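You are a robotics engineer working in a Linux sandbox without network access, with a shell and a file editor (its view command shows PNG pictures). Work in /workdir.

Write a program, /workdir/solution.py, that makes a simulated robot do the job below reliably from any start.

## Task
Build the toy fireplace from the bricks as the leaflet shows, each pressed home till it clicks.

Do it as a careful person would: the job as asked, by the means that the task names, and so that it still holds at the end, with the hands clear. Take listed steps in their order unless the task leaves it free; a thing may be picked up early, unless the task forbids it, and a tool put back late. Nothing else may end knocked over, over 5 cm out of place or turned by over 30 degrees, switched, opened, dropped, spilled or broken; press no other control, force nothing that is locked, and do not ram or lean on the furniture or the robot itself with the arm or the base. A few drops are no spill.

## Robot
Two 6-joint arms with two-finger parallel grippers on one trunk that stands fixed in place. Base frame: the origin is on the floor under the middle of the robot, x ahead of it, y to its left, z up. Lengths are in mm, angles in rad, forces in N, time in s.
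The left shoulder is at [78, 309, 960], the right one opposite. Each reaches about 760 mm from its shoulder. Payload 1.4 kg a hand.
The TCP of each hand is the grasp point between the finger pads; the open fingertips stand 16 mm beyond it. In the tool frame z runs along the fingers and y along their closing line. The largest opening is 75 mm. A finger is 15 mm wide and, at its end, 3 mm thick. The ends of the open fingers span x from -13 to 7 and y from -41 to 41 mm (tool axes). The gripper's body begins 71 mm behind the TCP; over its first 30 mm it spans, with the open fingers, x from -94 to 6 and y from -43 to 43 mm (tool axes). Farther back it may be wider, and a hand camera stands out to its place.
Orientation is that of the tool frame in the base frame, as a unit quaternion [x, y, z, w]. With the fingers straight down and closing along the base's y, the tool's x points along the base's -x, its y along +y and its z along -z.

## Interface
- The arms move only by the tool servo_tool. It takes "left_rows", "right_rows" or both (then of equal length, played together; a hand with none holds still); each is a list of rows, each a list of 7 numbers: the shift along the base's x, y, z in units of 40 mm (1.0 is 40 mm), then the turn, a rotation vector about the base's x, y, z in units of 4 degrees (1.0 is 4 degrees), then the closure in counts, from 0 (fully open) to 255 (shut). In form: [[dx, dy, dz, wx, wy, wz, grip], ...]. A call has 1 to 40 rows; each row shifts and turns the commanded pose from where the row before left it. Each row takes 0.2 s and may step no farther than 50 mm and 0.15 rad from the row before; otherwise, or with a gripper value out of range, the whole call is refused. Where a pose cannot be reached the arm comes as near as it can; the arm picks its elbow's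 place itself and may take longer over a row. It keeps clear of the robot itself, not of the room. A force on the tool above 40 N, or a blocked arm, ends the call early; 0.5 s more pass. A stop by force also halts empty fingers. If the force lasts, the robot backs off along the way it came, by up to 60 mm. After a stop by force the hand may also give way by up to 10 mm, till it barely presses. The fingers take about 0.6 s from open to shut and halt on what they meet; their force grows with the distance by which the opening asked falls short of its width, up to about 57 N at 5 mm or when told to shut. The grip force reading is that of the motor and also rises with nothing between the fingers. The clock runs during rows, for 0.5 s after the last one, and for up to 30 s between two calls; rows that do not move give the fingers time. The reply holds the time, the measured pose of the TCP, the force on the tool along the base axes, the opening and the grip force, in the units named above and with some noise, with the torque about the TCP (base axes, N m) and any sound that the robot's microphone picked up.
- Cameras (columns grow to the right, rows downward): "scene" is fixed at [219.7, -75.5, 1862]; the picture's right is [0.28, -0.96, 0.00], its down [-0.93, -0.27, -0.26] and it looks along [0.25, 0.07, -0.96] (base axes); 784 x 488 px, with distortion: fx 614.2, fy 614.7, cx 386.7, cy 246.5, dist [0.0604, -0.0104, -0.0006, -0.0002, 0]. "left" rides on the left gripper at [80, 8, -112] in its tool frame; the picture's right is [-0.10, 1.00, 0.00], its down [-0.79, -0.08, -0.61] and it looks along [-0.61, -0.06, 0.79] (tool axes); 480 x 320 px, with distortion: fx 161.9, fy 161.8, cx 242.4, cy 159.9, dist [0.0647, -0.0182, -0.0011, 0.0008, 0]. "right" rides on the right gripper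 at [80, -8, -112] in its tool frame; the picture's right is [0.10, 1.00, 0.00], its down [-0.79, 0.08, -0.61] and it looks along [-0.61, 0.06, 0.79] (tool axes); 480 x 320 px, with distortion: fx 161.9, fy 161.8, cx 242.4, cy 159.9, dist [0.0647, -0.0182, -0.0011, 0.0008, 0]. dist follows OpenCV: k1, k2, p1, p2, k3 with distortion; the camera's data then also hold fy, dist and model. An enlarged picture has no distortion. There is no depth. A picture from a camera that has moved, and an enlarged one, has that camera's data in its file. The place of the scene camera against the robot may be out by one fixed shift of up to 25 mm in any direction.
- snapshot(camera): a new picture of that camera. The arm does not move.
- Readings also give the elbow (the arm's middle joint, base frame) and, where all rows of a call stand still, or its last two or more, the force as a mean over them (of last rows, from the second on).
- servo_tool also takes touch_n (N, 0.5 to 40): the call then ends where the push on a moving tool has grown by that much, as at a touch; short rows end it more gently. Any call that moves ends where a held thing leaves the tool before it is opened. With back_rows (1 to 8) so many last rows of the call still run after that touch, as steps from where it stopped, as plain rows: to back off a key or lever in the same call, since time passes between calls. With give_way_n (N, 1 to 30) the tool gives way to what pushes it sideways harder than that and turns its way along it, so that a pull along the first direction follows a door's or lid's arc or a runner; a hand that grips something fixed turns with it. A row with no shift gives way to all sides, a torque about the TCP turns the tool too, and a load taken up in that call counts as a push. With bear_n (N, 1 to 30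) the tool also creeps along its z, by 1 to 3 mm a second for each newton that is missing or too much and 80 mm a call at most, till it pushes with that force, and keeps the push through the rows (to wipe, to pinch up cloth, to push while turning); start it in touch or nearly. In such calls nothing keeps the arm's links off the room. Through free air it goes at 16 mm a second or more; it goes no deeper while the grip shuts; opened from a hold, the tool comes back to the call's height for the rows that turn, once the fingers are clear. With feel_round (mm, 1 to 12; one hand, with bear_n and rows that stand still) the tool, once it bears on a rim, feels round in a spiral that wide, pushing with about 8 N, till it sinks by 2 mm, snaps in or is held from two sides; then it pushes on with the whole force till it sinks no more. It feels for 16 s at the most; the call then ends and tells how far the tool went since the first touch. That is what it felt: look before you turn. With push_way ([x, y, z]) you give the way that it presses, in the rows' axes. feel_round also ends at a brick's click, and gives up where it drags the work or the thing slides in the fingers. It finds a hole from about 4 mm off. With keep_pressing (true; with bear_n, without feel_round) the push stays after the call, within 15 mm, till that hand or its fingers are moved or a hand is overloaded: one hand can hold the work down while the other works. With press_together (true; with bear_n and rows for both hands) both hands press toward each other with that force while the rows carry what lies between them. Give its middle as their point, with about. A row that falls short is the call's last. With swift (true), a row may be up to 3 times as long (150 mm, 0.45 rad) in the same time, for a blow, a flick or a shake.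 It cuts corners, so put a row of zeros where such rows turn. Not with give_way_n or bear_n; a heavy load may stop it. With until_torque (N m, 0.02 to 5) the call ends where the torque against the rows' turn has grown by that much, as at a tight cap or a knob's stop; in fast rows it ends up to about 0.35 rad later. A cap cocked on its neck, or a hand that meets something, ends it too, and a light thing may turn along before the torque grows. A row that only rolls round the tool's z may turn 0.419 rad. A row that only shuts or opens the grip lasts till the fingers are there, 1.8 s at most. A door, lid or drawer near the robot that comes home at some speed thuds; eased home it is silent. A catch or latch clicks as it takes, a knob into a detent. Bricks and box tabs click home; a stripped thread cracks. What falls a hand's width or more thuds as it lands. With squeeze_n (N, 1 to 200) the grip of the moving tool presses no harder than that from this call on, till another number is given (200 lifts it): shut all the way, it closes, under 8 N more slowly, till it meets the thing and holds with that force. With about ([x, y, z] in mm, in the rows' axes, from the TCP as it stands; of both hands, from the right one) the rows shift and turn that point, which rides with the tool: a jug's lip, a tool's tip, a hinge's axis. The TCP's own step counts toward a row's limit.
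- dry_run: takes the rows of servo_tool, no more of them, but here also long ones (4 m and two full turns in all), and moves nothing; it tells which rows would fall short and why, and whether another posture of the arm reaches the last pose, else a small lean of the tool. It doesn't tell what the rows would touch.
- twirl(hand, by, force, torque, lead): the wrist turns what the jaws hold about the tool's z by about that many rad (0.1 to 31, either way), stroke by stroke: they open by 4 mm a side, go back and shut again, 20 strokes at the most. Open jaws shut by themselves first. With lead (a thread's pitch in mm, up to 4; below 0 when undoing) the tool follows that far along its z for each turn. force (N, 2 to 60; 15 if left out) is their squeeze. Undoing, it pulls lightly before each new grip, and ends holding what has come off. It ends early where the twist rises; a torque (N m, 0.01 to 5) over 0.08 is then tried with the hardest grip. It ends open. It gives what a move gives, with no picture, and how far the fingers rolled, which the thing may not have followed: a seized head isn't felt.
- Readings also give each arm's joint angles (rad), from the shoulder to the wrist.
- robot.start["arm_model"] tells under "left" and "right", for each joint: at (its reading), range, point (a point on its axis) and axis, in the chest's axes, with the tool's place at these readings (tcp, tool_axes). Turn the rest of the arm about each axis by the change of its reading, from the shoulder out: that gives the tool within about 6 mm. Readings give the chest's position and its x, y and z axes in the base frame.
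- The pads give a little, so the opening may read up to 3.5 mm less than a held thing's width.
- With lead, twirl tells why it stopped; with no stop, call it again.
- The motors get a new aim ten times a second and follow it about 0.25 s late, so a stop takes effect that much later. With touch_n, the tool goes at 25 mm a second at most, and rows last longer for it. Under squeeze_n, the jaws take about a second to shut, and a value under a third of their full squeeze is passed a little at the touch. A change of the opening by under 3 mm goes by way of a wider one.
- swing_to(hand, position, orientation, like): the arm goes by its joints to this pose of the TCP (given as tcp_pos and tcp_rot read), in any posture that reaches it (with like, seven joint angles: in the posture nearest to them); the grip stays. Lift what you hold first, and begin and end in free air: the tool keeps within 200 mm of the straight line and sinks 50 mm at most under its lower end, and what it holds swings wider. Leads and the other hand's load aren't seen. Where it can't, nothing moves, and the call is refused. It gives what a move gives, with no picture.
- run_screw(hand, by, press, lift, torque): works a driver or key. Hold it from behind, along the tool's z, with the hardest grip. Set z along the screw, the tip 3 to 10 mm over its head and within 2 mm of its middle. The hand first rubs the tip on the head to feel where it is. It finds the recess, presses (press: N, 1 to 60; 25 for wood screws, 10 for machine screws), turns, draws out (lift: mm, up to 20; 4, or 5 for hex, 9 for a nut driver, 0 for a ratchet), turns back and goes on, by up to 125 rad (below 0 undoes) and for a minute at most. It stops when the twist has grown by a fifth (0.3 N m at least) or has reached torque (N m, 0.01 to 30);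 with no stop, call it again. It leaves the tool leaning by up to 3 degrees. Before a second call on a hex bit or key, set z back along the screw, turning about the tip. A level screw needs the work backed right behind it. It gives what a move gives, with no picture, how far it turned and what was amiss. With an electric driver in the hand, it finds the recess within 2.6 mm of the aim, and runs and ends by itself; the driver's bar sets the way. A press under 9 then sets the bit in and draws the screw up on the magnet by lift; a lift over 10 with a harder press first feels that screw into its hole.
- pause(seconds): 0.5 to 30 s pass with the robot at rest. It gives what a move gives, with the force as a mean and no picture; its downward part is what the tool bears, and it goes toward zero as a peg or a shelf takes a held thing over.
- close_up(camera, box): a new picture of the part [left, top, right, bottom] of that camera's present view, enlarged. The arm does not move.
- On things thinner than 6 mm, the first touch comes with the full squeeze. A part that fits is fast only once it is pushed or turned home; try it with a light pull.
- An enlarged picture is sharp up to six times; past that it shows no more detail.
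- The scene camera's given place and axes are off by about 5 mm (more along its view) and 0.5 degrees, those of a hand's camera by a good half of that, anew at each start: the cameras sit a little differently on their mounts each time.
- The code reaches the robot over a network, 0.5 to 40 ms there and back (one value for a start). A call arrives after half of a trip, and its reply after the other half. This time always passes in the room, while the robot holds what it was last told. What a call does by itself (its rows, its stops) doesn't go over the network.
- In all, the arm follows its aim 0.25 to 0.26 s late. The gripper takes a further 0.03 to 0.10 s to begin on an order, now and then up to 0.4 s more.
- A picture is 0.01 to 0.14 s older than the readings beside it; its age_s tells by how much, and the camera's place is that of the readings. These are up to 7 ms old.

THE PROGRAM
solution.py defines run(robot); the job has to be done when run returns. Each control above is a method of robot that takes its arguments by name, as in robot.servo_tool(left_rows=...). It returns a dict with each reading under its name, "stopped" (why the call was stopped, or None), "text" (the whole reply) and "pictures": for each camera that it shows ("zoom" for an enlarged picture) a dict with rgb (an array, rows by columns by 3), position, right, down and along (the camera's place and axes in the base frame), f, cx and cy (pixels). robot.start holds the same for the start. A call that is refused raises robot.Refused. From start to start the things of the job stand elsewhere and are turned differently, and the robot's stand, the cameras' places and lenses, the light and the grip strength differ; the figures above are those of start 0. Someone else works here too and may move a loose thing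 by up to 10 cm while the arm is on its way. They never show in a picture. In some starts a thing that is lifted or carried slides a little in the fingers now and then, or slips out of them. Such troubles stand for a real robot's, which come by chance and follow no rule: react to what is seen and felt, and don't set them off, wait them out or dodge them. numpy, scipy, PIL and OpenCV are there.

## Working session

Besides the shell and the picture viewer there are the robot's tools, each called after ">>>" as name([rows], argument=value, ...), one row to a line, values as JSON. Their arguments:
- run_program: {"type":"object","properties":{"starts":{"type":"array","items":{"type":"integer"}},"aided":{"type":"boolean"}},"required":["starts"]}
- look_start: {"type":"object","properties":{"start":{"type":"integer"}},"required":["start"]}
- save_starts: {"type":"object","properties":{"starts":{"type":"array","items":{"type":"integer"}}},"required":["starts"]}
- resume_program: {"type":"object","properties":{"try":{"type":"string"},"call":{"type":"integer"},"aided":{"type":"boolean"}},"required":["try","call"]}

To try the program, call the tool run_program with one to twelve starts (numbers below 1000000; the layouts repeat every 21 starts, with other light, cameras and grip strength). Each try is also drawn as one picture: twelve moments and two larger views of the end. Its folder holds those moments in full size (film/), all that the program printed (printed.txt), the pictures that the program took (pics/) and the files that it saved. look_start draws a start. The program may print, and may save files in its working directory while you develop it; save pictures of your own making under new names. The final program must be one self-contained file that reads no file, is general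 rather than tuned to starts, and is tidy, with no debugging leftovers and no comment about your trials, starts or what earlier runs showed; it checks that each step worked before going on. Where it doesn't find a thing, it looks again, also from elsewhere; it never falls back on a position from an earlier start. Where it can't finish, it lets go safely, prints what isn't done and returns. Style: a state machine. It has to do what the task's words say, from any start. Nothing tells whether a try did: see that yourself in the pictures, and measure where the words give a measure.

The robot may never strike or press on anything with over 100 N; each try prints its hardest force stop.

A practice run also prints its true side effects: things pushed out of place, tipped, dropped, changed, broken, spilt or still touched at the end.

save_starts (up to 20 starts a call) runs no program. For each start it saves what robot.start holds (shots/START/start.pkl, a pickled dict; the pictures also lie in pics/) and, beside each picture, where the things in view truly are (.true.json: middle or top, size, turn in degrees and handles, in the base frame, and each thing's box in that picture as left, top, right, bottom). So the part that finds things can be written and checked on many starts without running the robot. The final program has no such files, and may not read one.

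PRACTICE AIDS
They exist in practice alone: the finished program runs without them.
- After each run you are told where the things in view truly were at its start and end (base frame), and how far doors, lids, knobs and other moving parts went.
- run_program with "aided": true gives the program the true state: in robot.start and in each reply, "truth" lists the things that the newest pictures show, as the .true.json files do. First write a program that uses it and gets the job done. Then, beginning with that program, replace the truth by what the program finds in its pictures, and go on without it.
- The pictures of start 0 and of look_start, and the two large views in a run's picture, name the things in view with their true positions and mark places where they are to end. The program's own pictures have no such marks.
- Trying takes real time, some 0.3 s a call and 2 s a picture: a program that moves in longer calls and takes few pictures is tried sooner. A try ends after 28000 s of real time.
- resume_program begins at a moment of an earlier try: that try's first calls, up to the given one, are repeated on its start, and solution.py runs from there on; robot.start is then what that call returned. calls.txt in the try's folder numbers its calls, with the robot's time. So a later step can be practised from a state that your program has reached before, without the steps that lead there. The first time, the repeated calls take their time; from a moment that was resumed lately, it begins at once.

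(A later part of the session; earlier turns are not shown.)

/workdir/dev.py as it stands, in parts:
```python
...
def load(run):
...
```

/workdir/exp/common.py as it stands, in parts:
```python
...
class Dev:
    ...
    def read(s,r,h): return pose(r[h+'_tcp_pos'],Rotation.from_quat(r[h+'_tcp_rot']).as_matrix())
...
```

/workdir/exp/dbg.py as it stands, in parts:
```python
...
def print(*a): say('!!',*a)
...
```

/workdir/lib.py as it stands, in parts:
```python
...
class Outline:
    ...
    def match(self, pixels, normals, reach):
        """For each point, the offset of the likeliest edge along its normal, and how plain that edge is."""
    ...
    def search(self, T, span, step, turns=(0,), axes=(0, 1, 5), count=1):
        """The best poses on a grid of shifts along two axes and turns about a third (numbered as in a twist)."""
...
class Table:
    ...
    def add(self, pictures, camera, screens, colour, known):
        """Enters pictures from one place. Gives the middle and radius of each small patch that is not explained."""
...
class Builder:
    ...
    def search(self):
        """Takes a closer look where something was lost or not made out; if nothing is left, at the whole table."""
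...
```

```bash
cd /workdir && cat src/f_plan.py; cat exp/rec.py exp/dbg.py exp/cfg.py build.sh lg.sh
```

```text
# ---------------------------------------------------------------- planning

LEAD_IN = 3.2
HOVER = 32.0
NEVER = 1e6


class Grasp:
    """The hand's pose on a brick. It is tilted about the closing line, toward the camera's side if positive."""

    def __init__(self, spin, tilt, place, width, cost=0.0):
        self.spin, self.tilt, self.width = spin, tilt, width
        self.cost = cost + (tilt / 30) ** 2
        self.tool = (shift(*place) @ turn(z=spin * DEG) @ shift(z=7 * abs(np.sin(tilt * DEG)))
                     @ turn(y=-tilt * DEG) @ FINGERS_DOWN @ shift(z=-TIP))


@functools.lru_cache(None)
def grasps_of(shape):
    """The ways to hold an upright brick by its sides, without those that its symmetry repeats."""
    found = []
    for spin in (0, 180) if shape.form == "slope" else range(0, round(shape.period / DEG), 90):
        width = 2 * shape.half[1 - spin // 90 % 2]
        heights = ((3.0, 0),) if shape.height == PLATE else ((7.5, 0), (12.8, 0.8))
        offsets = (-1.5,) if shape.form == "round" else (0, 3.5, -3.5) if shape is WHITE else (0, 6, -6)
        for tilt, offset, (height, cost) in itertools.product((0, 10, -10, 20, -20, 30, 40), offsets, heights):
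            if width < 50:
                place = carry(turn(z=spin * DEG), (offset, 0, height))
                found.append(Grasp(spin, tilt, place, width, cost + abs(offset) / 20))
    return found


@functools.lru_cache(None)
def presses_of(shape):
    """The ways to stand the fingertips on a brick's studs."""
    found = []
    for spin, tilt in itertools.product(range(0, 360, 15 if shape.form == "round" else 90), (0, 10, -10, 20, 30)):
        rows = len(np.unique(shape.studs[:, 1 - spin // 90 % 2]))
        width = {1: 0, 3: 2 * PITCH - 3}.get(rows, PITCH - 3)
        found.append(Grasp(spin, tilt, shape.studs.mean(0) + UP * STUD_HEIGHT, width, 0.5 * (rows == 1)))
    return found


STUD_GRIPS = [Grasp(spin, tilt, (x, y, PLATE + 0.6), PITCH + 2 * STUD_RADIUS, np.hypot(x, y) / 60)
              for spin in range(0, 360, 90) for tilt in (0, 10, 20, 30, 40)
              for x in (-64, -32, 0, 32, 64) for y in (-32, 0, 32)]


@functools.lru_cache(None)
def berth_of(goal, built):
    """The sidestep that keeps a brick farthest from its neighbours on its way down, and the gap that it leaves."""
    points = skin_of(parts_of(built))
    points = points[points[:, 2] > goal.place[2, 3] + 5]
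    options = []
    for step in 2.8 * np.array(list(itertools.product((0, 1, -1), (0, 1, -1), (0,)))):
        beside = np.abs(carry(inv(shift(*step) @ goal.place), points)[:, :2]) - goal.shape.half
        options.append((step, beside.max(1).min(initial=3.2)))
    return max(options, key=lambda option: option[1] - 0.1 * norm(option[0]))


def headroom(goal, built):
    """How high over its goal a brick is clear of all that is built."""
    top = max(place[2, 3] + shape.height for shape, place in parts_of(built)) + STUD_HEIGHT
    return top + 14 - goal.place[2, 3]


@functools.lru_cache(None)
def fittings(goal, built):
    """The holds with which the hand fits in at a goal: grasps, the brick's poses, openings to let go, and costs."""
    points, (sidestep, berth), found = skin_of(parts_of(built)), berth_of(goal, built), []
    for grasp, twin in itertools.product(grasps_of(goal.shape), goal.shape.twins):
        tool = shift(z=LEAD_IN * (goal.shape is HEARTH)) @ goal.place @ twin @ grasp.tool
        for spare, cost in ((9, 0), (5, 0.7)) if grasp.tilt <= 30 else ():
            gap = clearance(tool, (grasp.width, grasp.width + spare), points, 0)
            if gap > 1.4 and clearance(shift(*sidestep + 9 * UP) @ tool, (grasp.width,), points, 0) > 1.4:
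                cost += 5 * (berth < 2) + grasp.cost + (grasp.tilt / 20) ** 2 + max(0, 3 - gap) / 2
                found.append((grasp, goal.place @ twin, grasp.width + spare, cost))
                break
    return sorted(found, key=lambda item: item[-1])


def strain(arm, tools, rise=HOVER):
    """The cost of reaching each pose from above, which grows toward the ends of the arm's reach."""
    room = np.minimum(arm.room(tools), arm.room(shift(z=rise) @ tools))
    usable = (room > 0.05) & (tools[..., 1, 3] * arm.outward > -150)
    return np.where(usable, np.clip(0.2 - room, 0, 1) * 5, NEVER)


def at_spots(spots, yaws):
    poses = np.tile(np.array([turn(z=yaw) for yaw in yaws]), (len(spots), 1, 1, 1))
    poses[..., :3, 3] = spots[:, None]
    return poses


class Move:
    """One arm takes a piece from its pose to a target; with a goal, that target is on the base plate."""

    def __init__(self, arm, piece, grasp, start, opening, target, release, goal=None):
        self.arm, self.piece, self.grasp, self.start, self.opening = arm, piece, grasp, start, opening
        self.target, self.release, self.goal = target, release, goal
        self.held, self.holding, self.placed, self.presses = None, False, False, 0


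class Site:
    """What is known of the table, the base plate and the bricks, and the moves that this allows."""

    def __init__(self, arms, base):
        self.arms, self.table, self.plate = arms, Table(base[2, 3]), Piece(BASE, base)
        self.built, self.loose, self.doubts, self.shunned = [], [], [], {}

    def things(self, but=None):
        fixed = [] if but is self.plate else [(shape, self.plate.place @ place) for shape, place in parts_of(self.built)]
        return fixed + [(piece.shape, piece.place) for piece in self.loose if piece is not but]

    def obstacles(self, but=None):
        return np.vstack([skin_of(self.things(but)), self.table.fence])

    def missing(self):
        """The kinds of which fewer loose bricks are known than are still needed."""
        needed = [goal.shape for goal in GOALS if goal not in self.built]
        return [kind for kind in KINDS if needed.count(kind) > sum(piece.shape is kind for piece in self.loose)]

    def enter(self, piece):
        skin = carry(piece.place, piece.shape.skin)
        self.loose = [other for other in self.loose if other.shape.hull.gap(carry(inv(other.place), skin)).min() > -2]
        self.loose.append(piece)
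        self.doubts = [doubt for doubt in self.doubts if norm(doubt - piece.middle) > 30]

    def doubt(self, place):
        """Notes a place for a closer look, unless a known brick accounts for it."""
        if all(norm(place - other) > 30 for other in self.doubts + [piece.middle for piece in self.loose]):
            self.doubts.append(place)

    def lose(self, piece):
        if piece in self.loose:
            self.loose.remove(piece)
        self.doubts.append(np.r_[piece.middle[:2], self.table.level])

    def outlook(self, bases):
        """For poses of the base plate, the cost of building the rest there, and the goal to go on with at the first."""
        @functools.lru_cache(None)
        def cost(goal, built):
            best, tried = np.full(len(bases), NEVER), set()
            for grasp, place, _, own in fittings(goal, built):
                kind = grasp.tilt, round(yaw_of(place @ turn(z=grasp.spin * DEG)) / (45 * DEG))
                todo = best > own
                if kind not in tried and todo.any():
                    tried.add(kind)
                    reach = np.min([strain(arm, bases[todo] @ (place @ grasp.tool), headroom(goal, built))
                                    for arm in self.arms], 0)
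                    best[todo] = np.minimum(best[todo], own + reach)
            return best

        total, first, built = 0, None, frozenset(self.built)
        for step in LEAFLET:
            orders = list(itertools.permutations([goal for goal in step if goal not in built]))
            if orders[0]:
                costs = np.array([sum(cost(goal, built.union(order[:k])) for k, goal in enumerate(order))
                                  for order in orders])
                total, first = total + costs.min(0), first or orders[costs[:, 0].argmin()][0]
            built = built.union(step)
        return total, first

    def picks(self, pieces, onward):
        """The ways to take up one of the pieces, cheapest first, given the onward cost for each arm and grasp."""
        options = []
        for piece, ((arm, grasp), later) in itertools.product(pieces, onward.items()):
            starts = piece.place @ piece.shape.twins
            costs = strain(arm, starts @ grasp.tool) + grasp.cost + later + piece.failures
            options += [(cost, arm, piece, grasp, start) for cost, start in zip(costs, starts) if cost < NEVER]
        points = {piece: self.obstacles(piece) for piece in pieces}
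        for cost, arm, piece, grasp, start in sorted(options, key=lambda option: option[0])[:400]:
            for spare, margin in ((18, 4), (10, 2)):
                opening = grasp.width + spare
                if clearance(start @ grasp.tool, (grasp.width, opening), points[piece], self.table.level) > margin:
                    yield cost, Move(arm, piece, grasp, start, opening, None, grasp.width + 12)
                    break

    def free_spots(self, piece, keep_out=None):
        """Places on the table with room for the piece, and a cost for how cramped each is."""
        spots = self.table.places((self.table.inset > piece.shape.radius + 14)
                                  & (np.indices(self.table.top.shape) % 8 == 0).all(0))
        spots = spots[np.min([norm(spots[:, :2] - arm.chain.foot) for arm in self.arms], 0) < 570]
        points = self.obstacles(piece) if keep_out is None else np.vstack([self.obstacles(), keep_out])
        berth = cKDTree(points[:, :2]).query(spots[:, :2])[0] - piece.shape.radius
        return spots[berth > 14], np.clip(45 - berth[berth > 14], 0, None) / 30

    def reach_map(self, shape, spots):
        """For each arm and grasp, the cost of reaching the shape at each spot, twin and yaw; and those poses."""
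        poses = at_spots(spots, np.arange(24) * 15 * DEG).reshape(len(spots), len(shape.twins), -1, 4, 4)
        plain = {}
        for arm, grasp in itertools.product(self.arms, grasps_of(shape)):
            if (arm, grasp.spin, grasp.tilt) not in plain:
                cost = strain(arm, poses @ grasp.tool)
                plain[arm, grasp.spin, grasp.tilt] = np.where(cost < 0.4, 2 * cost, NEVER)
        return {(arm, grasp): plain[arm, grasp.spin, grasp.tilt]
                for arm in self.arms for grasp in grasps_of(shape)}, poses

    def set_down(self, piece, onward=None, keep_out=None):
        """The cheapest move that puts the piece down where it can be taken on; its cost comes first."""
        spots, cramped = self.free_spots(piece, keep_out)
        if not len(spots):
            return NEVER, None
        reach, poses = self.reach_map(piece.shape, spots)
        points = self.obstacles(piece)
        detour = (2.5 + cramped + norm(spots - piece.middle) / 500 + norm(spots - self.plate.middle) / 500)[:, None]

        def posed(hold, spot, yaw):
            place = poses[spot, reach[hold][spot, :, yaw].argmin(), yaw]
            openings = hold[1].width, hold[1].width + 18
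            return place if clearance(place @ hold[1].tool, openings, points, self.table.level) > 7 else None

        for _ in range(2):
            takers = [hold for hold, cost in (onward or {}).items() if cost < NEVER]
            later = np.array([reach[hold].min(1) + hold[1].cost + onward[hold] for hold in takers] or [0 * detour])
            totals = {hold: cost.min(1) + later.min(0) + detour for hold, cost in reach.items()}
            onward = {hold: total.min() for hold, total in totals.items()}
            for cost, move in itertools.islice(self.picks([piece], onward), 8):
                total = totals[move.arm, move.grasp]
                for spot, yaw in zip(*np.unravel_index(np.argsort(total, axis=None)[:80], total.shape)):
                    if total[spot, yaw] >= NEVER:
                        break
                    move.target = posed((move.arm, move.grasp), spot, yaw)
                    if move.target is not None and (
                            not takers or posed(takers[later[:, spot, yaw].argmin()], spot, yaw) is not None):
                        return cost, move
        return NEVER, None

    def fetch(self, goal):
        """The next move on the cheapest way of a loose brick to the goal; None if there is none."""
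        pieces = [piece for piece in self.loose if piece.shape is goal.shape and lean_of(piece.place) < 0.5]
        ends, onward = {}, {}
        for (grasp, place, release, cost), arm in itertools.product(fittings(goal, frozenset(self.built)), self.arms):
            cost = cost + strain(arm, self.plate.place @ place @ grasp.tool, headroom(goal, self.built))
            cost += self.shunned.get((goal, arm, grasp.spin, grasp.tilt), 0)
            if cost < onward.get((arm, grasp), NEVER):
                onward[arm, grasp], ends[arm, grasp] = cost, (place, release, goal)
        best = next(self.picks(pieces, onward), (NEVER, None))
        if best[1]:
            best[1].target, best[1].release, best[1].goal = ends[best[1].arm, best[1].grasp]
        if onward and best[0] > min(onward.values()) + 3.5:
            best = min([best] + [self.set_down(piece, onward) for piece in pieces], key=lambda item: item[0])
        return best[1]

    def in_the_way(self, piece, target):
        """The outline that a piece sweeps on its slide to the target, and the loose bricks within it."""
        way = [between(piece.place, target, t) for t in np.linspace(0, 1, 9)]
        swept = Solid(np.vstack([carry(place, piece.shape.corners * (1, 1, 40) - 20 * UP) for place in way]))
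        blockers = [other for other in self.loose
                    if other is not piece and swept.gap(carry(other.place, other.shape.skin)).min() < 7]
        return skin_of([(piece.shape, place) for place in way]), blockers

    def better_place(self):
        """The move that slides the base plate to where the rest is cheapest to build; its cost comes first."""
        base, grid = self.plate.place, np.arange(-200, 201, 20)
        spots = base[:3, 3] + np.array([(x, y, 0) for x in grid for y in grid])
        spots = spots[np.min([norm(spots[:, :2] - arm.chain.foot) for arm in self.arms], 0) < 540]
        yaws = np.arange(-45, 46, 15) * DEG
        targets = at_spots(spots, yaw_of(base) + yaws).reshape(-1, 4, 4)
        costs = (4 + norm(spots - base[:3, 3])[:, None] / 40 + np.abs(yaws) * 3).ravel()
        corners = np.array([carry(target, BASE.corners) for target in targets])
        keep = self.table.inset[self.table.cells(corners)].min(1) > 18
        targets, costs = targets[keep], costs[keep]
        if not len(targets):
            return NEVER, None
        costs = costs + np.min([self.outlook(targets @ twin)[0] for twin in BASE.twins[:1 if self.built else 2]], 0)
        chosen = [k for k in np.argsort(costs)[:150] if costs[k] < NEVER]
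        ranked = sorted((costs[k] + 2.5 * len(self.in_the_way(self.plate, targets[k])[1]), k) for k in chosen)
        points = np.vstack([self.obstacles(self.plate), skin_of(self.things()[1:len(self.built) + 1])])
        grips = [grasp for grasp in STUD_GRIPS if clearance(base @ grasp.tool, (30,), points, self.table.level) > 4]
        tools, own = np.array([grasp.tool for grasp in grips]), np.array([grasp.cost for grasp in grips])
        for cost, k in ranked if grips else ():
            reach = np.array([strain(arm, base @ tools) + strain(arm, targets[k] @ tools) + own for arm in self.arms])
            if reach.min() < NEVER:
                arm, grip = np.unravel_index(reach.argmin(), reach.shape)
                return cost, Move(self.arms[arm], self.plate, grips[grip], base, 28.2, targets[k], 29.0)
        return NEVER, None

    def raking(self, piece):
        """Moves that draw a piece nearer under the closed fingertips, the best first."""
        options, points = [], self.obstacles(piece)
        top = carry(piece.place, piece.shape.hull.corners)
        top = np.r_[top[top[:, 2] > top[:, 2].max() - 2, :2].mean(0), top[:, 2].max()]
        for arm, tilt, roll, veer in itertools.product(self.arms, range(20, 61, 5), (90, -90), (0, 20, -20, 40, -40)):
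            out = top[:2] - arm.chain.foot
            facing = shift(*top) @ turn(z=np.arctan2(out[1], out[0]))
            tool = facing @ shift(x=4) @ turn(y=-tilt * DEG) @ turn(z=roll * DEG) @ FINGERS_DOWN @ shift(z=-TIP)
            pull = shift(*(facing @ turn(z=veer * DEG))[:3, 0] * -np.clip(norm(out) - 590, 45, 130))
            cost = strain(arm, np.array([tool, pull @ tool]), 20).sum() + tilt / 15 + abs(veer) / 40
            if cost < NEVER and min(clearance(shift(z=4) @ T, (0,), points, self.table.level)
                                    for T in (tool, between(tool, pull @ tool, 0.5), pull @ tool)) > 3:
                grasp = Grasp(0, 0, (0, 0, 0), 0)
                grasp.tool = inv(piece.place) @ tool
                cost += 3 * len(self.in_the_way(piece, pull @ piece.place)[1])
                options.append((cost, Move(arm, piece, grasp, piece.place, 0, pull @ piece.place, 0)))
        return [move for _, move in sorted(options, key=lambda option: option[0])]

    def pressing(self, move):
        """The arm, and the pose of its fingertips on the piece, with which to push it home."""
        points, options = skin_of(parts_of(self.built)), []
        for arm, grasp in itertools.product(self.arms, presses_of(move.goal.shape)):
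            tool = self.plate.place @ move.target @ grasp.tool
            cost = strain(arm, tool, headroom(move.goal, self.built)) + grasp.cost + 2 * (arm is not move.arm)
            if cost < NEVER and clearance(move.target @ grasp.tool, (grasp.width,), points, 0) > 2:
                options.append((cost + 0.3 * norm(to_twist(inv(arm.tool) @ tool)[3:]), arm, grasp))
        if not options:
            raise Trouble(f"no fingertip gets onto the {move.goal.shape.name}")
        return min(options, key=lambda option: option[0])[1:]

    def cleared(self, slide):
        """The slide if its way is free, else a move that takes a brick out of its way."""
        swept, blockers = self.in_the_way(slide.piece, slide.target)
        return self.set_down(blockers[0], keep_out=swept)[1] if blockers else slide

    def next_move(self):
        """What to do next toward the leaflet's next brick; None if nothing helps."""
        if not self.built:
            ways = self.plate.place @ BASE.twins
            self.plate.place = ways[np.argmin(self.outlook(ways)[0] - ways[:, 0, 1])]
        (cost,), goal = self.outlook(self.plate.place[None])
        if cost > (NEVER if self.built else 18):
            better, slide = self.better_place()
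            move = self.cleared(slide) if better < cost else None
            if move:
                return move
        rakes = (self.cleared(rake) for piece in self.loose if piece.shape is goal.shape for rake in self.raking(piece)[:3])
        return self.fetch(goal) or next(filter(None, rakes), None)


import pickle, time
class Rec:
    def __init__(s, robot):
        s._r=robot; s.start=robot.start; s.Refused=robot.Refused; s.log=[]
    def __getattr__(s,name):
        def f(**k):
            r=getattr(s._r,name)(**k)
            q=dict(r)
            if q.get('pictures'):
                q['pictures']={c:dict(p,rgb=None) for c,p in q['pictures'].items()}
            s.log.append((name,k,q))
            return r
        return f
    def save(s): pickle.dump((s.start,s.log),open('log.pkl','wb'))
np.set_printoptions(precision=2,suppress=True,linewidth=170)
def tw(T): return to_twist(T)/[1,1,1,DEG,DEG,DEG]
def extra(t): return [l for l in t.split('\n') if l and not l.startswith(('left_','right_','time','chest')) and 'allow a turn' not in l]
def draw(fits,name,k=2):
    pic=fits[0].outline.picture
    im=cv2.resize(pic.rgb[:,:,::-1],None,fx=k,fy=k,interpolation=cv2.INTER_CUBIC)
    for f in fits:
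        if not len(f.outline): continue
        _,px,_=f.outline.drawn(f.T)
        for p,v in zip(px,f.support):
            q=((p+.5)*k-.5).round().astype(int)
            if 0<=q[0]<im.shape[1]-1 and 0<=q[1]<im.shape[0]-1: im[q[1]:q[1]+2,q[0]:q[0]+2]=(255,255,0) if v>.3 else (255,0,255)
    if name: cv2.imwrite(name+'.jpg',im)
    return im
import traceback,builtins
LOG=open('log.txt','w'); CFG=dict(limit=19,calls=1600)
def say(*a): builtins.print(*a,file=LOG,flush=True)
def print(*a): say('!!',*a)
def f1(v,n=1): return '['+' '.join('%.*f'%(n,x) for x in np.ravel(v))+']'
FITS=[]
_fit_parts=fit_parts
def fit_parts(*a,**k):
    f=_fit_parts(*a,**k); FITS.append(f); return f
def hook(cls,name,after,always=False):
    old=getattr(cls,name)
    def new(self,*a,**k):
        r=None
        try:
            r=old(self,*a,**k); return r
        finally:
            try: after(self,r,*a,**k)
            except Stop: raise
            except Exception: say('hook',traceback.format_exc())
    setattr(cls,name,new)
class Stop(Exception): pass
def N(): return len(REC.log)
def shot(tag,n):
    if not FITS: return ''
    fs=[f for f in FITS[-n:] if f.outline.picture is FITS[-1].outline.picture]; del FITS[:]
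    draw(fs,'%04d_%s'%(N(),tag),1.5); return f1([f.quality for f in fs],2)
def a_state(name):
    def f(b,r):
        m=b.move; del FITS[:]
        say('%d %s -> %s'%(N(),name.upper(),r and r.name))
        if name=='choose' and m: say('=====',len(b.site.built),m.piece.shape.name,m.arm.side,'spin',m.grasp.spin,'tilt',m.grasp.tilt,f1(carry(m.grasp.tool,UP*TIP)),f1(tw(m.start)[[0,1,5]],0),'GOAL' if m.goal else f1(tw(m.target)[[0,1,5]],0))
        if name=='calibrate': say('  base',f1(tw(b.base)))
        if name in('survey','search') and b.site: say('  loose',len(b.site.loose),'missing',[k.name for k in b.site.missing()],'doubts',[f1(d[:2],0) for d in b.site.doubts])
        if name=='choose' and b.site: SNAP.append((N(),snapshot(b)))
        if name=='check' and r is State.CHOOSE and len(b.site.built)>=CFG['limit'] and CFG['limit']<19: raise Stop
        if N()>CFG['calls'] or b.setbacks>CFG.get('setbacks',99): raise Stop
    return f
SNAP=[]
def snapshot(b):
    s=b.site
    return dict(arms={a.side:(a.errors,a.eye,a.table_colour,a.opening) for a in b.arms},top=np.packbits(s.table.top),level=s.table.level,plate=s.plate.place,built=[GOALS.index(g) for g in s.built],loose=[(KINDS.index(p.shape),p.place) for p in s.loose])
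for s_ in State:
    if s_.name!='DONE': hook(Builder,s_.name.lower(),a_state(s_.name.lower()))
hook(Builder,'sight',lambda b,r,*a,**k: say('   ',N(),'sight',shot('sight',1),f1(tw(inv(b.move.start)@b.move.arm.tool@inv(b.move.grasp.tool))),'z %.1f'%(b.move.start[2,3]-b.site.table.level)))
hook(Builder,'gauge',lambda b,r,*a,**k: say('   ',N(),'gauge',shot('gauge',3),r is not None and f1(r,2),f1(tw(inv(b.base)@b.move.arm.tool@b.move.held@inv(b.move.target))[3:]),'F %.0f'%b.move.arm.force[2],f1(tw(b.base)[[0,1,2]]),'%.1f'%(yaw_of(b.base)/DEG),'H',f1(tw(b.move.grasp.tool@b.move.held))))
hook(Builder,'look_at_model',lambda b,r,*a,**k: say('   ',N(),'model',shot('model',1),f1(tw(b.base)[:3]),'%.1f'%(yaw_of(b.base)/DEG)))
hook(Builder,'nudge',lambda b,r,off,s: say('   ',N(),'nudge',f1(off,2),'%.2f'%s))
hook(Builder,'push_home',lambda b,r,k: say('   ',N(),'rock' if k else 'push',b.sounds))
hook(Builder,'look_in_hand',lambda b,r,*a,**k: say('   ',N(),'hand',shot('hand',1) if FITS else '',f1(tw(b.move.grasp.tool@b.move.held)),'w',b.move.arm.width))
def a_play(a,r,*x,**k):
    e=[l for l in extra(REC.log[-1][2]['text']) if not l.startswith('stops so far')]
    if e and e!=['heard: click']: say('    play',N(),a.side,e)
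hook(Arm,'play',a_play)
_identify=identify
def identify(p,cam,sc,col,place,*a,**k):
    r=_identify(p,cam,sc,col,place,*a,**k); say('    ',N(),'id',f1(place[:2],0),*[(x.shape.name,f1(tw(x.place)[[0,1,2,5]])) for x in r]); IDS.append((N(),cam,[(s.corners,s.planes) for s in sc],col,place)); return r
IDS=[]
def run(robot):
    global REC
    REC=Rec(robot); b=Builder(REC); t=time.time()
    try: b.run()
    except Stop: pass
    except Exception: builtins.print(traceback.format_exc()[-900:])
    finally:
        REC.save(); pickle.dump((SNAP,IDS),open('snap.pkl','wb'))
        builtins.print('built',b.site and len(b.site.built),'calls',N(),'real %.0f'%(time.time()-t))
CFG['limit']=19; CFG['calls']=1000; CFG['setbacks']=5
#!/bin/bash
cd /workdir
if [ -z "$1" ]; then cat src/[a-z]_*.py > solution.py; else cat src/[a-z]_*.py > solution.py; for f in "$@"; do cat exp/$f.py >> solution.py; done; fi
cat src/[a-z]_*.py > lib.py
python3 -m py_compile solution.py
#!/bin/bash
# lg.sh run from to : log lines between call numbers
awk -v a=$2 -v b=$3 '{n=$1+0; if(n>0) c=n; if(c>=a&&c<=b) print}' /workdir/runs/$1/log.txt | sed -e 's/^ */ /' -e 's/-0\.0\b/0/g' -e 's/\b0\.\([0-9]\)/.\1/g'
```

```bash
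cd /workdir && sed -n 18,45p runs/015_start6/log.txt | cut -c1-220; echo ...; sed -n 92,108p runs/015_start6/log.txt | cut -c1-220; echo ...; sed -n 258,272p runs/015_start6/log.txt | cut -c1-220; echo; echo START8; sed -n 298,372p runs/015_start8/log.txt | cut -c1-330
```

```text
     72 id [805 -342]
     76 id [392 -622] ('grey sloped brick', '[382.4 -625.0 739.5 -152.7]')
     77 id [416 -489] ('grey sloped brick', '[413.1 -488.4 739.5 -12.8]')
     78 id [479 -481] ('beige 2x3 plate', '[477.6 -480.9 737.2 56.7]')
     79 id [481 -357]
     83 id [508 -354] ('black 1x4 brick', '[502.7 -351.1 734.8 7.8]')
83 SURVEY -> CHOOSE
  loose 19 missing [] doubts ['[422 -88]', '[805 -342]']
83 CHOOSE -> PICK
===== 0 black 1x4 brick right spin 0 tilt 0 [0.0 0.0 7.5] [418 -24 94] GOAL
    85 sight [0.02] [-1.0 0.2 33.2 -0.1 0.0 -0.2] z -4.7
85 PICK -> None
!! PICK: the black 1x4 brick is not where it was
87 RECOVER -> CHOOSE
87 CHOOSE -> SEARCH
     91 id [389 -62] ('black 1x4 brick', '[384.0 -65.5 737.8 -105.4]')
91 SEARCH -> CHOOSE
  loose 19 missing [] doubts ['[422 -88]', '[805 -342]']
91 CHOOSE -> PICK
===== 0 black 1x4 brick right spin 0 tilt 0 [0.0 0.0 7.5] [503 -351 8] GOAL
    93 sight [0.88] [0.7 -1.2 31.7 0.3 -0.3 0.1] z -1.9
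    95 sight [0.86] [0.8 -1.0 18.8 0.3 -0.3 0.0] z -0.6
    97 sight [0.86] [0.3 -0.1 19.0 0.1 0.0 0.2] z 0.1
    99 sight [0.86] [-0.6 1.0 1.1 0.2 0.1 0.2] z -0.4
    101 sight [0.85] [-0.3 0.8 -1.4 -0.0 -0.1 -0.1] z 0.0
    103 sight [0.85] [0.2 0.7 -1.0 -0.1 -0.2 -0.1] z 0.1
105 PICK -> CARRY
    107 hand [0.85] [-1.9 -0.1 0.1 -0.7 0.4 0.2] w 14.6
...
    173 gauge [0.88 0.84 0.86] [-0.01 -0.18 0.52] [-0.3 -0.1 -0.0] F -2 [471.7 -191.1 738.9] 87.0 H [0.9 -0.3 -65.1 -0.1 -0.4 -0.3]
173 CHECK -> CHOOSE
173 CHOOSE -> PICK
===== 3 beige 2x3 plate right spin 90 tilt 0 [0.0 0.0 3.0] [322 -43 -3] GOAL
    175 sight [0.52] [0.4 0.1 33.4 0.2 -0.0 -0.3] z -8.8
175 PICK -> None
!! PICK: the beige 2x3 plate is not where it was
177 RECOVER -> CHOOSE
177 CHOOSE -> SEARCH
     181 id [333 -44] ('beige 2x3 plate', '[330.7 -46.7 738.7 -3.4]')
181 SEARCH -> CHOOSE
  loose 16 missing [] doubts ['[422 -88]', '[805 -342]']
181 CHOOSE -> PICK
===== 3 beige 2x3 plate right spin 90 tilt 0 [0.0 0.0 3.0] [478 -481 -123] GOAL
    183 sight [0.89] [0.6 1.0 30.9 0.4 0.3 0.1] z 1.1
    185 sight [0.87] [1.1 0.4 12.3 -0.2 0.1 0.1] z 1.1
    187 sight [0.87] [-0.4 0.5 1.3 -0.1 0.1 0.1] z 1.1
...
408 CHECK -> CHOOSE
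408 CHOOSE -> PICK
===== 9 white 1x2 brick right spin 90 tilt 0 [0.0 0.0 7.5] [572 -300 175] GOAL
    410 sight [0.38] [0.0 -0.5 33.2 0.1 0.1 0.2] z -5.5
410 PICK -> None
!! PICK: the white 1x2 brick is not where it was
412 RECOVER -> CHOOSE
412 CHOOSE -> SEARCH
     416 id [582 -313] ('white 1x2 brick', '[576.0 -308.6 736.9 175.4]')
416 SEARCH -> CHOOSE
  loose 10 missing [] doubts ['[422 -88]', '[805 -342]']
416 CHOOSE -> PICK
===== 9 white 1x2 brick right spin 90 tilt 0 [0.0 0.0 7.5] [576 -309 175] GOAL
    418 sight [0.83] [-1.6 -1.0 32.0 0.3 -0.2 0.6] z -0.2
    420 sight [0.78] [0.8 0.0 19.1 0.0 -0.2 0.2] z -0.1

START8
506 SEAT -> CHECK
    507 gauge [0.86 0.90 0.91] [-0.43 0.18 0.84] [0.2 0.5 0.1] F -2 [388.6 -28.6 739.9] 89.1 H [-1.1 0.2 -43.3 -0.2 0.4 0.1]
507 CHECK -> CHOOSE
507 CHOOSE -> PICK
===== 11 white 1x2 brick left spin 90 tilt -10 [0.0 0.0 8.7] [490 131 159] [260 -60 120]
    510 sight [0.83] [0.6 -1.6 33.0 -0.0 -0.0 0.1] z -0.2
    512 sight [0.79] [1.1 -0.7 19.7 -0.1 -0.1 0.1] z -0.3
    514 sight [0.80] [0.6 -0.7 18.9 -0.1 -0.2 0.1] z -0.5
    516 sight [0.82] [-0.2 -0.5 0.4 -0.1 -0.1 0.1] z -0.4
518 PICK -> SET_DOWN
    play 519 left ["left hand out of reach, approached as far as the arm can: row 12 (row 12: the arm would meet the robot's body; short by 9.0 mm and 0.0 rad)"]
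519 SET_DOWN -> None
!! SET_DOWN: the left arm fell short
520 RECOVER -> SET_DOWN
    522 hand [0.85] [0.0 0.6 -0.7 -0.3 0.1 -0.1] w 30.5
    526 sight [0.80] [0.6 -0.5 30.2 -0.1 0.2 0.1] z 0.2
526 SET_DOWN -> CHOOSE
526 CHOOSE -> PICK
===== 11 white 1x2 brick left spin 90 tilt -10 [0.0 0.0 8.7] [489 129 159] [260 -60 120]
    528 sight [0.83] [0.1 -0.4 34.2 -0.1 0.5 -0.0] z -0.4
    530 sight [0.79] [-0.0 -0.5 20.0 -0.1 -0.0 0.1] z -0.6
    532 sight [0.84] [-0.9 -0.5 0.1 -0.1 0.1 0.1] z -0.2
534 PICK -> SET_DOWN
    play 535 left ["left hand out of reach, approached as far as the arm can: row 12 (row 12: the arm would meet the robot's body; short by 9.0 mm and 0.0 rad)"]
535 SET_DOWN -> None
!! SET_DOWN: the left arm fell short
536 RECOVER -> SET_DOWN
    538 hand [0.84] [0.1 0.6 -0.5 -0.2 -0.1 -0.1] w 30.6
    542 sight [0.81] [0.2 -0.4 29.3 -0.0 0.3 0.0] z 0.2
542 SET_DOWN -> CHOOSE
542 CHOOSE -> PICK
===== 11 white 1x2 brick left spin 90 tilt -10 [0.0 0.0 8.7] [489 131 159] [260 -60 120]
    544 sight [0.83] [0.7 -0.4 34.5 -0.1 -0.1 -0.1] z -0.3
    546 sight [0.82] [0.7 -0.8 18.9 -0.1 -0.2 0.1] z -0.6
    548 sight [0.84] [-0.1 -1.0 -0.0 -0.1 -0.2 0.1] z -0.3
550 PICK -> SET_DOWN
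    play 551 left ["left hand out of reach, approached as far as the arm can: row 12 (row 12: the arm would meet the robot's body; short by 11.0 mm and 0.0 rad)"]
551 SET_DOWN -> None
!! SET_DOWN: the left arm fell short
552 RECOVER -> SET_DOWN
    554 hand [0.84] [0.0 1.2 -0.5 -0.3 0.2 -0.1] w 30.4
    558 sight [0.81] [0.3 -0.7 30.4 0.1 -0.3 -2.9] z 0.4
558 SET_DOWN -> CHOOSE
558 CHOOSE -> PICK
===== 11 white 1x2 brick left spin 90 tilt -10 [0.0 3.5 8.7] [489 132 162] [260 -60 105]
    560 sight [0.83] [0.8 -1.9 33.9 0.0 0.0 -0.0] z -0.1
    562 sight [0.81] [-0.3 -0.5 20.6 -0.0 0.0 -0.0] z -0.3
    564 sight [0.81] [-0.3 0.0 19.6 -0.0 0.0 -0.0] z -0.3
    566 sight [0.85] [-0.3 -0.0 0.1 0.0 0.1 -0.1] z -0.3
568 PICK -> SET_DOWN
    play 569 left ["left hand out of reach, approached as far as the arm can: row 12 (row 12: the arm would meet the robot's body; short by 9.0 mm and 0.0 rad)"]
569 SET_DOWN -> None
!! SET_DOWN: the left arm fell short
570 RECOVER -> SET_DOWN
    572 hand [0.85] [0.1 0.1 -0.2 -0.3 -0.1 -0.1] w 30.1
    576 sight [0.80] [-0.7 0.2 28.7 -0.0 0.2 -0.0] z 0.5
576 SET_DOWN -> CHOOSE
576 CHOOSE -> PICK
===== 11 white 1x2 brick left spin 90 tilt -10 [0.0 0.0 8.7] [488 131 162] [260 -60 180]
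    578 sight [0.84] [-0.4 -0.2 33.7 -0.0 0.1 -0.0] z -0.3
    580 sight [0.81] [-0.1 -1.0 19.8 -0.0 0.1 0.2] z -0.7
    582 sight [0.83] [1.4 -1.4 18.1 -0.0 -0.0 0.2] z -0.3
    584 sight [0.81] [-0.1 -1.1 18.8 -0.0 0.1 0.2] z -0.6
    586 sight [0.83] [0.5 -1.3 -0.2 -0.0 -0.0 -0.1] z -0.5
    588 sight [0.84] [0.5 -1.0 -0.3 -0.0 -0.0 -0.1] z -0.4
    590 sight [0.84] [0.5 -0.9 -0.4 -0.0 -0.0 -0.1] z -0.4
592 PICK -> SET_DOWN
    594 hand [0.80] [0.1 0.7 0.9 0.1 0.2 0.2] w 30.5
    598 sight [0.86] [-2.2 -0.5 29.7 -0.5 -0.1 -0.1] z 0.6
598 SET_DOWN -> CHOOSE
598 CHOOSE -> PICK
===== 11 white 1x2 brick right spin 90 tilt 0 [0.0 3.5 7.5] [259 -59 0] GOAL
    601 sight [0.83] [1.6 -0.9 33.4 0.1 -0.0 -0.1] z 0.4
    603 sight [0.83] [0.6 -0.9 21.0 -0.0 0.0 0.1] z 0.3
    605 sight [0.85] [0.6 0.2 19.5 -0.2 -0.2 0.2] z 0.7
```

View /workdir/runs/015_start8/film.png

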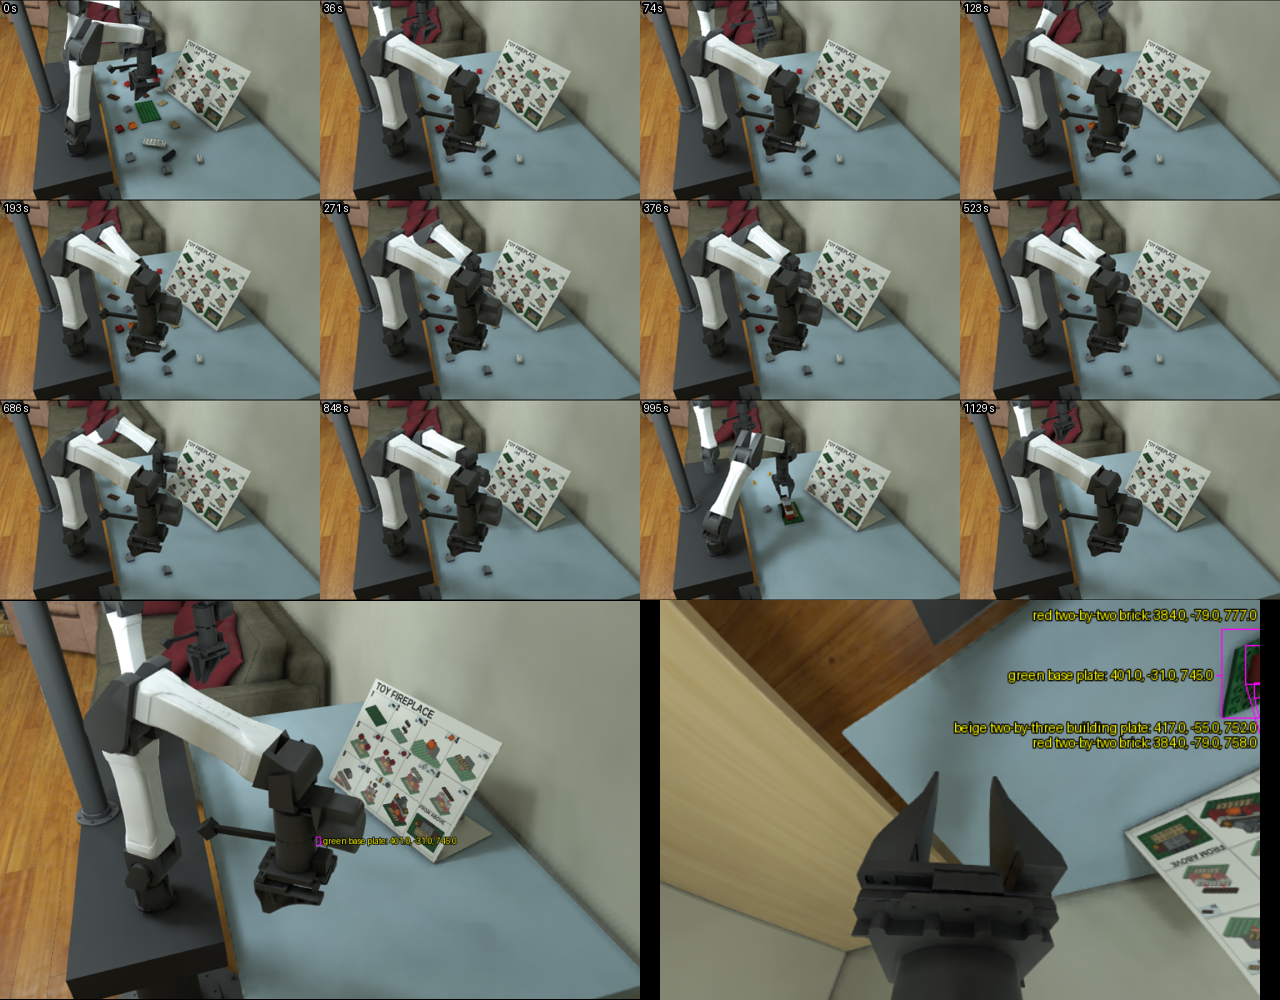

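```bash
cd /workdir && cat > st.py <<'EOF'
#!/usr/bin/env python3
# st.py RUNPREFIX : per-try statistics from log.txt
import sys,glob,re
for d in sorted(glob.glob('/workdir/runs/%s*'%sys.argv[1])):
    try: L=open(d+'/log.txt').read().split('\n')
    except Exception: print(d,'no log'); continue
    segs=[];cur=None
    for l in L:
        if l.startswith('====='):
            w=l.split(); cur=dict(n=w[1],name=w[2][:3]+('' if 'GOAL' in l else '~'),ev=''); segs.append(cur)
        elif cur is not None:
            if ' nudge ' in l: cur['ev']+='n'
            elif re.search(r'\d push ',l): cur['ev']+='P' if l.rstrip().endswith("'click']") else 'p'
            elif re.search(r'\d rock ',l): cur['ev']+='R' if l.rstrip().endswith("'click']") else 'r'
            elif '-> PRESS' in l: cur['ev']+='|'
            elif 'RAKE ->' in l: cur['ev']+='K'
            elif 'DRAG ->' in l: cur['ev']+='D'
            elif l.startswith('!!') and 'is built' not in l: cur['ev']+='!'
            if 'play' in l and 'pop' in l: cur['ev']+='O'
            if 'play' in l and 'thud' in l: cur['ev']+='T'
    print(d.split('/')[-1],' '.join('%s:%s'%(s['name'],s['ev']) for s in segs))
    n=0
    for l in L:
        m=re.match(r'\s*(\d+) ',l)
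        if m: n=m.group(1)
        if l.startswith('!!') or 'Traceback' in l: print('     ',n,l[:150])
EOF
chmod +x st.py; ./st.py 015; head -18 runs/015_start6/log.txt | cut -c1-200; cat dev.py | head -60; python3 - <<'EOF'
import glob,json,collections
c=collections.Counter()
for d in sorted(glob.glob('/workdir/shots/*')):
    names=set()
    for f in glob.glob(d+'/pics/*.true.json'):
        j=json.load(open(f))
        t=j if isinstance(j,list) else j.get('things',j)
        for x in t: names.add(x['name'])
    for n in names: c[n]+=1
print(len(glob.glob('/workdir/shots/*')),c)
EOF
```

```text
015_start3 bla:npnP bla~:K bla~: bla:nP ora:nnpR bei:|P bei~: bei:n|nP red:P red~: red:OpR red~: red:P red~: red:npR whi:P whi:nP whi:npnP bro~: bro:nnP bro~: bro:nP gre:nOpR gre:nnnnpR yel:nP yel:pOr gre~:K gre~:K gre:nP
      805 !! The fireplace is built.
015_start6 bla:! bla:nP bla:P ora:OpR bei:! bei:|P bei:n|P red:P red:P red~: red:nnpnP red~: red:nnpnP whi:! whi:nP whi:nP whi:nnP bro:P bro:nP gre:nnnP gre:npR gre:nP yel:nP yel~: yel:npnpnpnpnpnpnpn
      85 !! PICK: the black 1x4 brick is not where it was
      175 !! PICK: the beige 2x3 plate is not where it was
      410 !! PICK: the white 1x2 brick is not where it was
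      757 !! The fireplace is built.
015_start8 bla:nP bla:nP ora:nnpnP bei:|P bei:n|P red:npnpnP red:nP red:npnpnP red:nP whi:PO| whi:nnP whi~:! whi~:! whi~:! whi~:! whi~: whi:P bro:nP bro:nnP gre:npR gre:nnnpr|n gre:P yel:nP yel:P
      519 !! SET_DOWN: the left arm fell short
      535 !! SET_DOWN: the left arm fell short
      551 !! SET_DOWN: the left arm fell short
      569 !! SET_DOWN: the left arm fell short
      841 !! The fireplace is built.
7 FIND_PLATE -> CALIBRATE
38 CALIBRATE -> SURVEY
  base [473.6 -191.2 738.2 0.0 0.0 87.2]
     42 id [575 -302] ('white 1x2 brick', '[572.3 -299.6 732.7 175.0]')
     43 id [578 -148] ('brown 2x4 plate', '[580.1 -151.4 731.8 -98.3]')
     44 id [554 -64] ('white 1x2 brick', '[549.3 -63.6 732.4 -33.8]')
     45 id [543 56] ('yellow round brick', '[539.0 56.2 734.2 0.1]')
     46 id [553 128] ('red 2x2 brick', '[549.9 127.3 733.3 75.3]')
     53 id [320 -34] ('beige 2x3 plate', '[322.0 -43.2 729.3 176.8]')
     54 id [444 108] ('red 2x2 brick', '[441.7 108.1 730.4 16.9]')
     55 id [356 140] ('brown 2x4 plate', '[357.0 134.0 730.4 -24.0]')
     56 id [399 332] ('red 2x2 brick', '[397.1 330.4 732.5 24.7]')
     60 id [366 -340] ('white arch', '[364.1 -335.8 734.1 -111.2]') ('orange sloped brick', '[309.5 -243.6 733.7 96.8]')
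     61 id [303 -276] ('red 2x2 brick', '[293.0 -297.9 734.2 -145.6]')
     62 id [350 -163] ('grey 2x2 brick', '[347.6 -161.6 733.6 175.3]')
     63 id [422 -25] ('yellow round brick', '[463.0 9.6 735.0 0.2]') ('black 1x4 brick', '[417.8 -24.3 733.5 -86.3]')
     64 id [468 8]
     72 id [805 -342]
import sys; sys.path.insert(0,'/workdir')
from lib import *
import lib
import pickle,time,types,json,glob,os
exec(open('/workdir/exp/rec.py').read())
def load(run):
    st,L=pickle.load(open(f'/workdir/runs/{run}/log.pkl','rb'))
    fs=sorted([f for f in glob.glob(f'/workdir/runs/{run}/pics/*.png') if not os.path.basename(f).startswith('000')],key=lambda f:int(os.path.basename(f).split('_')[0]))
    i=0
    for n,k,r in L:
        for c,p in (r.get('pictures') or {}).items():
            p['file']=fs[i] if i<len(fs) else None; i+=1
    if i!=len(fs): print('pictures',i,'files',len(fs))
    return st,L
def getpic(r):
    p=list(r['pictures'].values())[0]
    return Picture(dict(p,rgb=cv2.imread(p['file'])[:,:,::-1]))
def survey(run):
    st,L=load(run); o=pickle.load(open(f'/workdir/runs/{run}/out.pkl','rb'))
    A={h:Arm(types.SimpleNamespace(start=st),h,[]) for h in ('left','right')}
    for h,a in A.items(): a.errors,a.eye=o['arms'][h]; a.width=46
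    V=[]
    for d in o['pics']:
        p=getpic(L[d['call']][2]); a=A[d['side']]; V.append((d,p,a.camera_at(p.read@inv(a.mount)),a.screens()))
    return A,o['B'],V,st
def ids(run):
    st,L=load(run); S,I=pickle.load(open(f'/workdir/runs/{run}/snap.pkl','rb'))
    return {n:(getpic(L[n-1][2]),cam,[Solid(*s) for s in sc],col,place) for n,cam,sc,col,place in I}
def sheet(ims,cols,name='a'):
    ims=list(ims)
    while len(ims)%cols: ims.append(ims[0]*0)
    cv2.imwrite(f'/workdir/tmp/{name}.png',np.vstack([np.hstack(ims[i:i+cols]) for i in range(0,len(ims),cols)]))
def label(im,t): im=np.ascontiguousarray(im); cv2.putText(im,t,(3,14),0,.5,(0,255,255),1); return im
20 Counter({'black one-by-four brick': 20, 'orange two-by-two sloped brick': 20, 'grey two-by-two sloped brick': 20, 'green base plate': 20, 'white two-by-six arch brick': 20, 'red two-by-two brick': 20, 'white one-by-two brick': 20, 'beige two-by-three building plate': 20, 'brown two-by-four building plate': 20})
```

```bash
cd /workdir && sed -i 's/^awk/awk/' lg.sh && ./lg.sh 015_start6 700 760 | grep -v sight | sed -e 's/ H .*//' | cut -c1-130
```

```text
 708 PICK -> CARRY
 710 hand [.84] [1.1 .2 -.2 .2 -.8 9.3] w 14.1
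 711 model [.87] [465.0 -196.0 738.4] 85.8
 714 gauge [.85 .86] [-.65 .16 11.18] [.1 .1 -.1] F 0 [465.0 -195.4 738.3] 85.8
 714 CARRY -> SEAT
 716 gauge [.84 .87] [-.57 .03 7.42] [.1 .1 -.2] F 2 [464.7 -194.7 738.4] 85.9
 718 gauge [.85 .89] [-.50 -.05 3.31] [.1 .0 -.2] F 6 [464.4 -194.4 737.5] 85.9
 719 nudge [-.50 -.05 3.31] .30
 720 gauge [.84 .90] [-.43 -.00 3.32] [-.3 -.1 -.1] F 6 [464.3 -194.1 737.6] 86.0
 721 push []
 722 gauge [.84 .87] [-.46 -.05 3.29] [-.4 .2 .0] F 12 [464.3 -194.6 736.3] 85.8
 723 nudge [-.46 -.05 3.29] .37
 724 gauge [.84 .89] [-.35 .06 3.32] [.2 .1 -.6] F 7 [464.3 -194.1 737.2] 86.0
 725 push []
 726 gauge [.84 .87] [-.37 -.03 3.34] [-.6 .3 .2] F 10 [464.1 -194.6 736.2] 85.9
 727 nudge [-.37 -.03 3.34] .44
 728 gauge [.84 .89] [-.38 .07 3.31] [-.1 .1 -.5] F 8 [464.4 -193.7 737.2] 86.0
 729 push []
 730 gauge [.84 .87] [-.39 -.01 3.29] [-.4 .4 .2] F 12 [464.2 -194.5 736.2] 85.8
 731 nudge [-.39 -.01 3.29] .51
 732 gauge [.84 .88] [-.32 .06 3.25] [-.1 0 -.4] F 8 [464.4 -194.5 737.3] 86.0
 733 push []
 734 gauge [.84 .87] [-.36 .02 3.28] [-.8 .1 .0] F 12 [464.3 -195.0 736.3] 85.8
 735 nudge [-.36 .02 3.28] .58
 736 gauge [.84 .89] [-.14 .05 3.22] [-.4 -.3 -.3] F 8 [464.3 -194.5 737.3] 86.0
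 737 push []
 738 gauge [.84 .87] [-.19 .05 3.23] [-.5 .1 -.1] F 10 [464.1 -194.9 736.5] 85.8
 741 gauge [.83 .88] [-1.18 .08 3.81] [-.3 .1 -.1] F 0 [464.6 -195.0 738.3] 85.9
 743 gauge [.84 .86] [-1.24 .09 3.36] [.0 0 -.2] F 4 [464.7 -194.6 737.6] 85.9
 744 nudge [-1.24 .09 3.36] .30
 745 gauge [.84 .88] [-.51 .06 3.22] [0 0 -.4] F 6 [464.3 -193.3 737.7] 86.1
 746 push []
 747 gauge [.84 .89] [-.57 -.01 3.31] [-.2 .4 .1] F 10 [464.0 -194.1 736.7] 85.9
 748 nudge [-.57 -.01 3.31] .37
 749 gauge [.85 .90] [-.38 .08 3.23] [-.1 .0 -.3] F 7 [464.1 -193.3 737.5] 86.1
 750 push []
 751 gauge [.84 .86] [-.42 .05 3.28] [-.2 .4 .0] F 10 [463.8 -193.6 736.4] 86.0
 752 nudge [-.42 .05 3.28] .44
 753 gauge [.84 .87] [.62 -.10 -.79] [.0 -1.1 .1] F 3 [464.8 -191.1 738.5] 85.5
 756 SEAT -> CHECK
 757 gauge [.86 .60 .92] [-.15 -.00 -.58] [.1 .4 -.1] F -2 [465.6 -189.7 738.9] 85.6
 757 CHECK -> CHOOSE
 757 CHOOSE -> INSPECT
 757 INSPECT -> WITHDRAW
 !! The fireplace is built.
 758 WITHDRAW -> DONE
```

```bash
cd /workdir && for r in 3 6 8; do grep -n -B2 -A5 'play.*pop' runs/015_start$r/log.txt | sed -e 's/^[0-9]*[-:] */ /' -e 's/-0\.0\b/0/g' -e 's/\b0\.\([0-9]\)/.\1/g' -e 's/ H .*//' | cut -c1-140; echo ======; done
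```

```text
 356 gauge [.77 .89] [1.26 .59 8.95] [-.3 -.4 0] F 0 [505.0 -120.6 739.3] 95.4
 358 gauge [.76 .88] [.02 -.04 2.99] [.2 .2 -.3] F 4 [504.0 -120.4 739.0] 95.6
 play 359 right ['heard: click, pop']
 359 push ['click', 'pop']
 360 gauge [.77 .87] [.04 -.37 -.01] [0 -.1 -.2] F 5 [504.1 -120.6 738.8] 95.6
 361 rock ['click', 'pop', 'click']
 364 SEAT -> CHECK
 365 gauge [.80 .47 .90] [.19 -.33 -.19] [-.5 -.4 .1] F -1 [505.1 -120.1 739.7] 95.8
 -
 669 nudge [.08 .12 3.96] .30
 670 gauge [.81 .89] [.08 .10 3.39] [.2 0 -.4] F 2 [499.0 -120.0 738.2] 94.8
 play 671 right ['heard: click, pop']
 671 push ['click', 'pop']
 672 gauge [.79 .89] [-.06 .10 .98] [.2 .3 0] F 6 [499.0 -120.0 737.6] 94.8
 673 rock ['click', 'pop', 'click']
 676 SEAT -> CHECK
 677 gauge [.79 .83 .87] [-.19 .09 .91] [.2 .5 .0] F -2 [499.9 -119.1 739.2] 94.8
 -
 759 push []
 760 gauge [.77 .65 .66] [1.57 1.42 -2.88] [.6 -.8 .2] F 2 [499.3 -119.7 738.6] 94.7
 play 761 right ['heard: click, pop, click, pop, click, pop']
 761 rock ['click', 'pop', 'click', 'pop', 'click', 'pop']
 762 gauge [.78 .65 .67] [1.80 1.63 -3.30] [.6 -.6 .3] F 5 [499.4 -120.1 738.4] 94.7
 765 SEAT -> CHECK
 766 gauge [.78 .85 .85] [-.18 -.28 -.09] [-.2 .1 0] F -2 [500.2 -119.4 739.0] 94.8
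 766 CHECK -> CHOOSE
======
 164 gauge [.87 .81] [-1.13 .09 5.30] [.4 .2 .0] F 1 [471.4 -190.5 738.5] 87.0
 166 gauge [.87 .81] [-.24 -.27 3.46] [.2 -.1 0] F 3 [471.6 -191.7 738.2] 86.9
 play 167 right ['heard: click, pop']
 167 push ['click', 'pop']
 168 gauge [.86 .88] [-.34 -.29 .48] [.1 -.1 -.1] F 6 [471.6 -192.1 737.9] 86.9
 169 rock ['click', 'pop', 'click']
 172 SEAT -> CHECK
 173 gauge [.88 .84 .86] [-.01 -.18 .52] [-.3 -.1 0] F -2 [471.7 -191.1 738.9] 87.0
======
 466 gauge [.82 .78] [-.10 .07 3.02] [.3 .2 -.2] F 4 [389.0 -29.6 740.2] 88.9
 467 push ['click']
 play 468 right ['heard: pop']
 470 SEAT -> CHECK
 471 gauge [.83 .86 .87] [-.17 .34 .72] [.3 .1 -.1] F -1 [389.0 -29.5 740.9] 89.0
 471 CHECK -> PRESS
 473 gauge [.86 .48 .87] [-.24 .14 .97] [.5 -.4 -.6] F 0 [386.5 -27.8 739.7] 89.2
 475 gauge [.86 .80 .84] [-.19 .16 .48] [.5 .4 .4] F 1 [386.9 -27.6 739.9] 89.2
======
```

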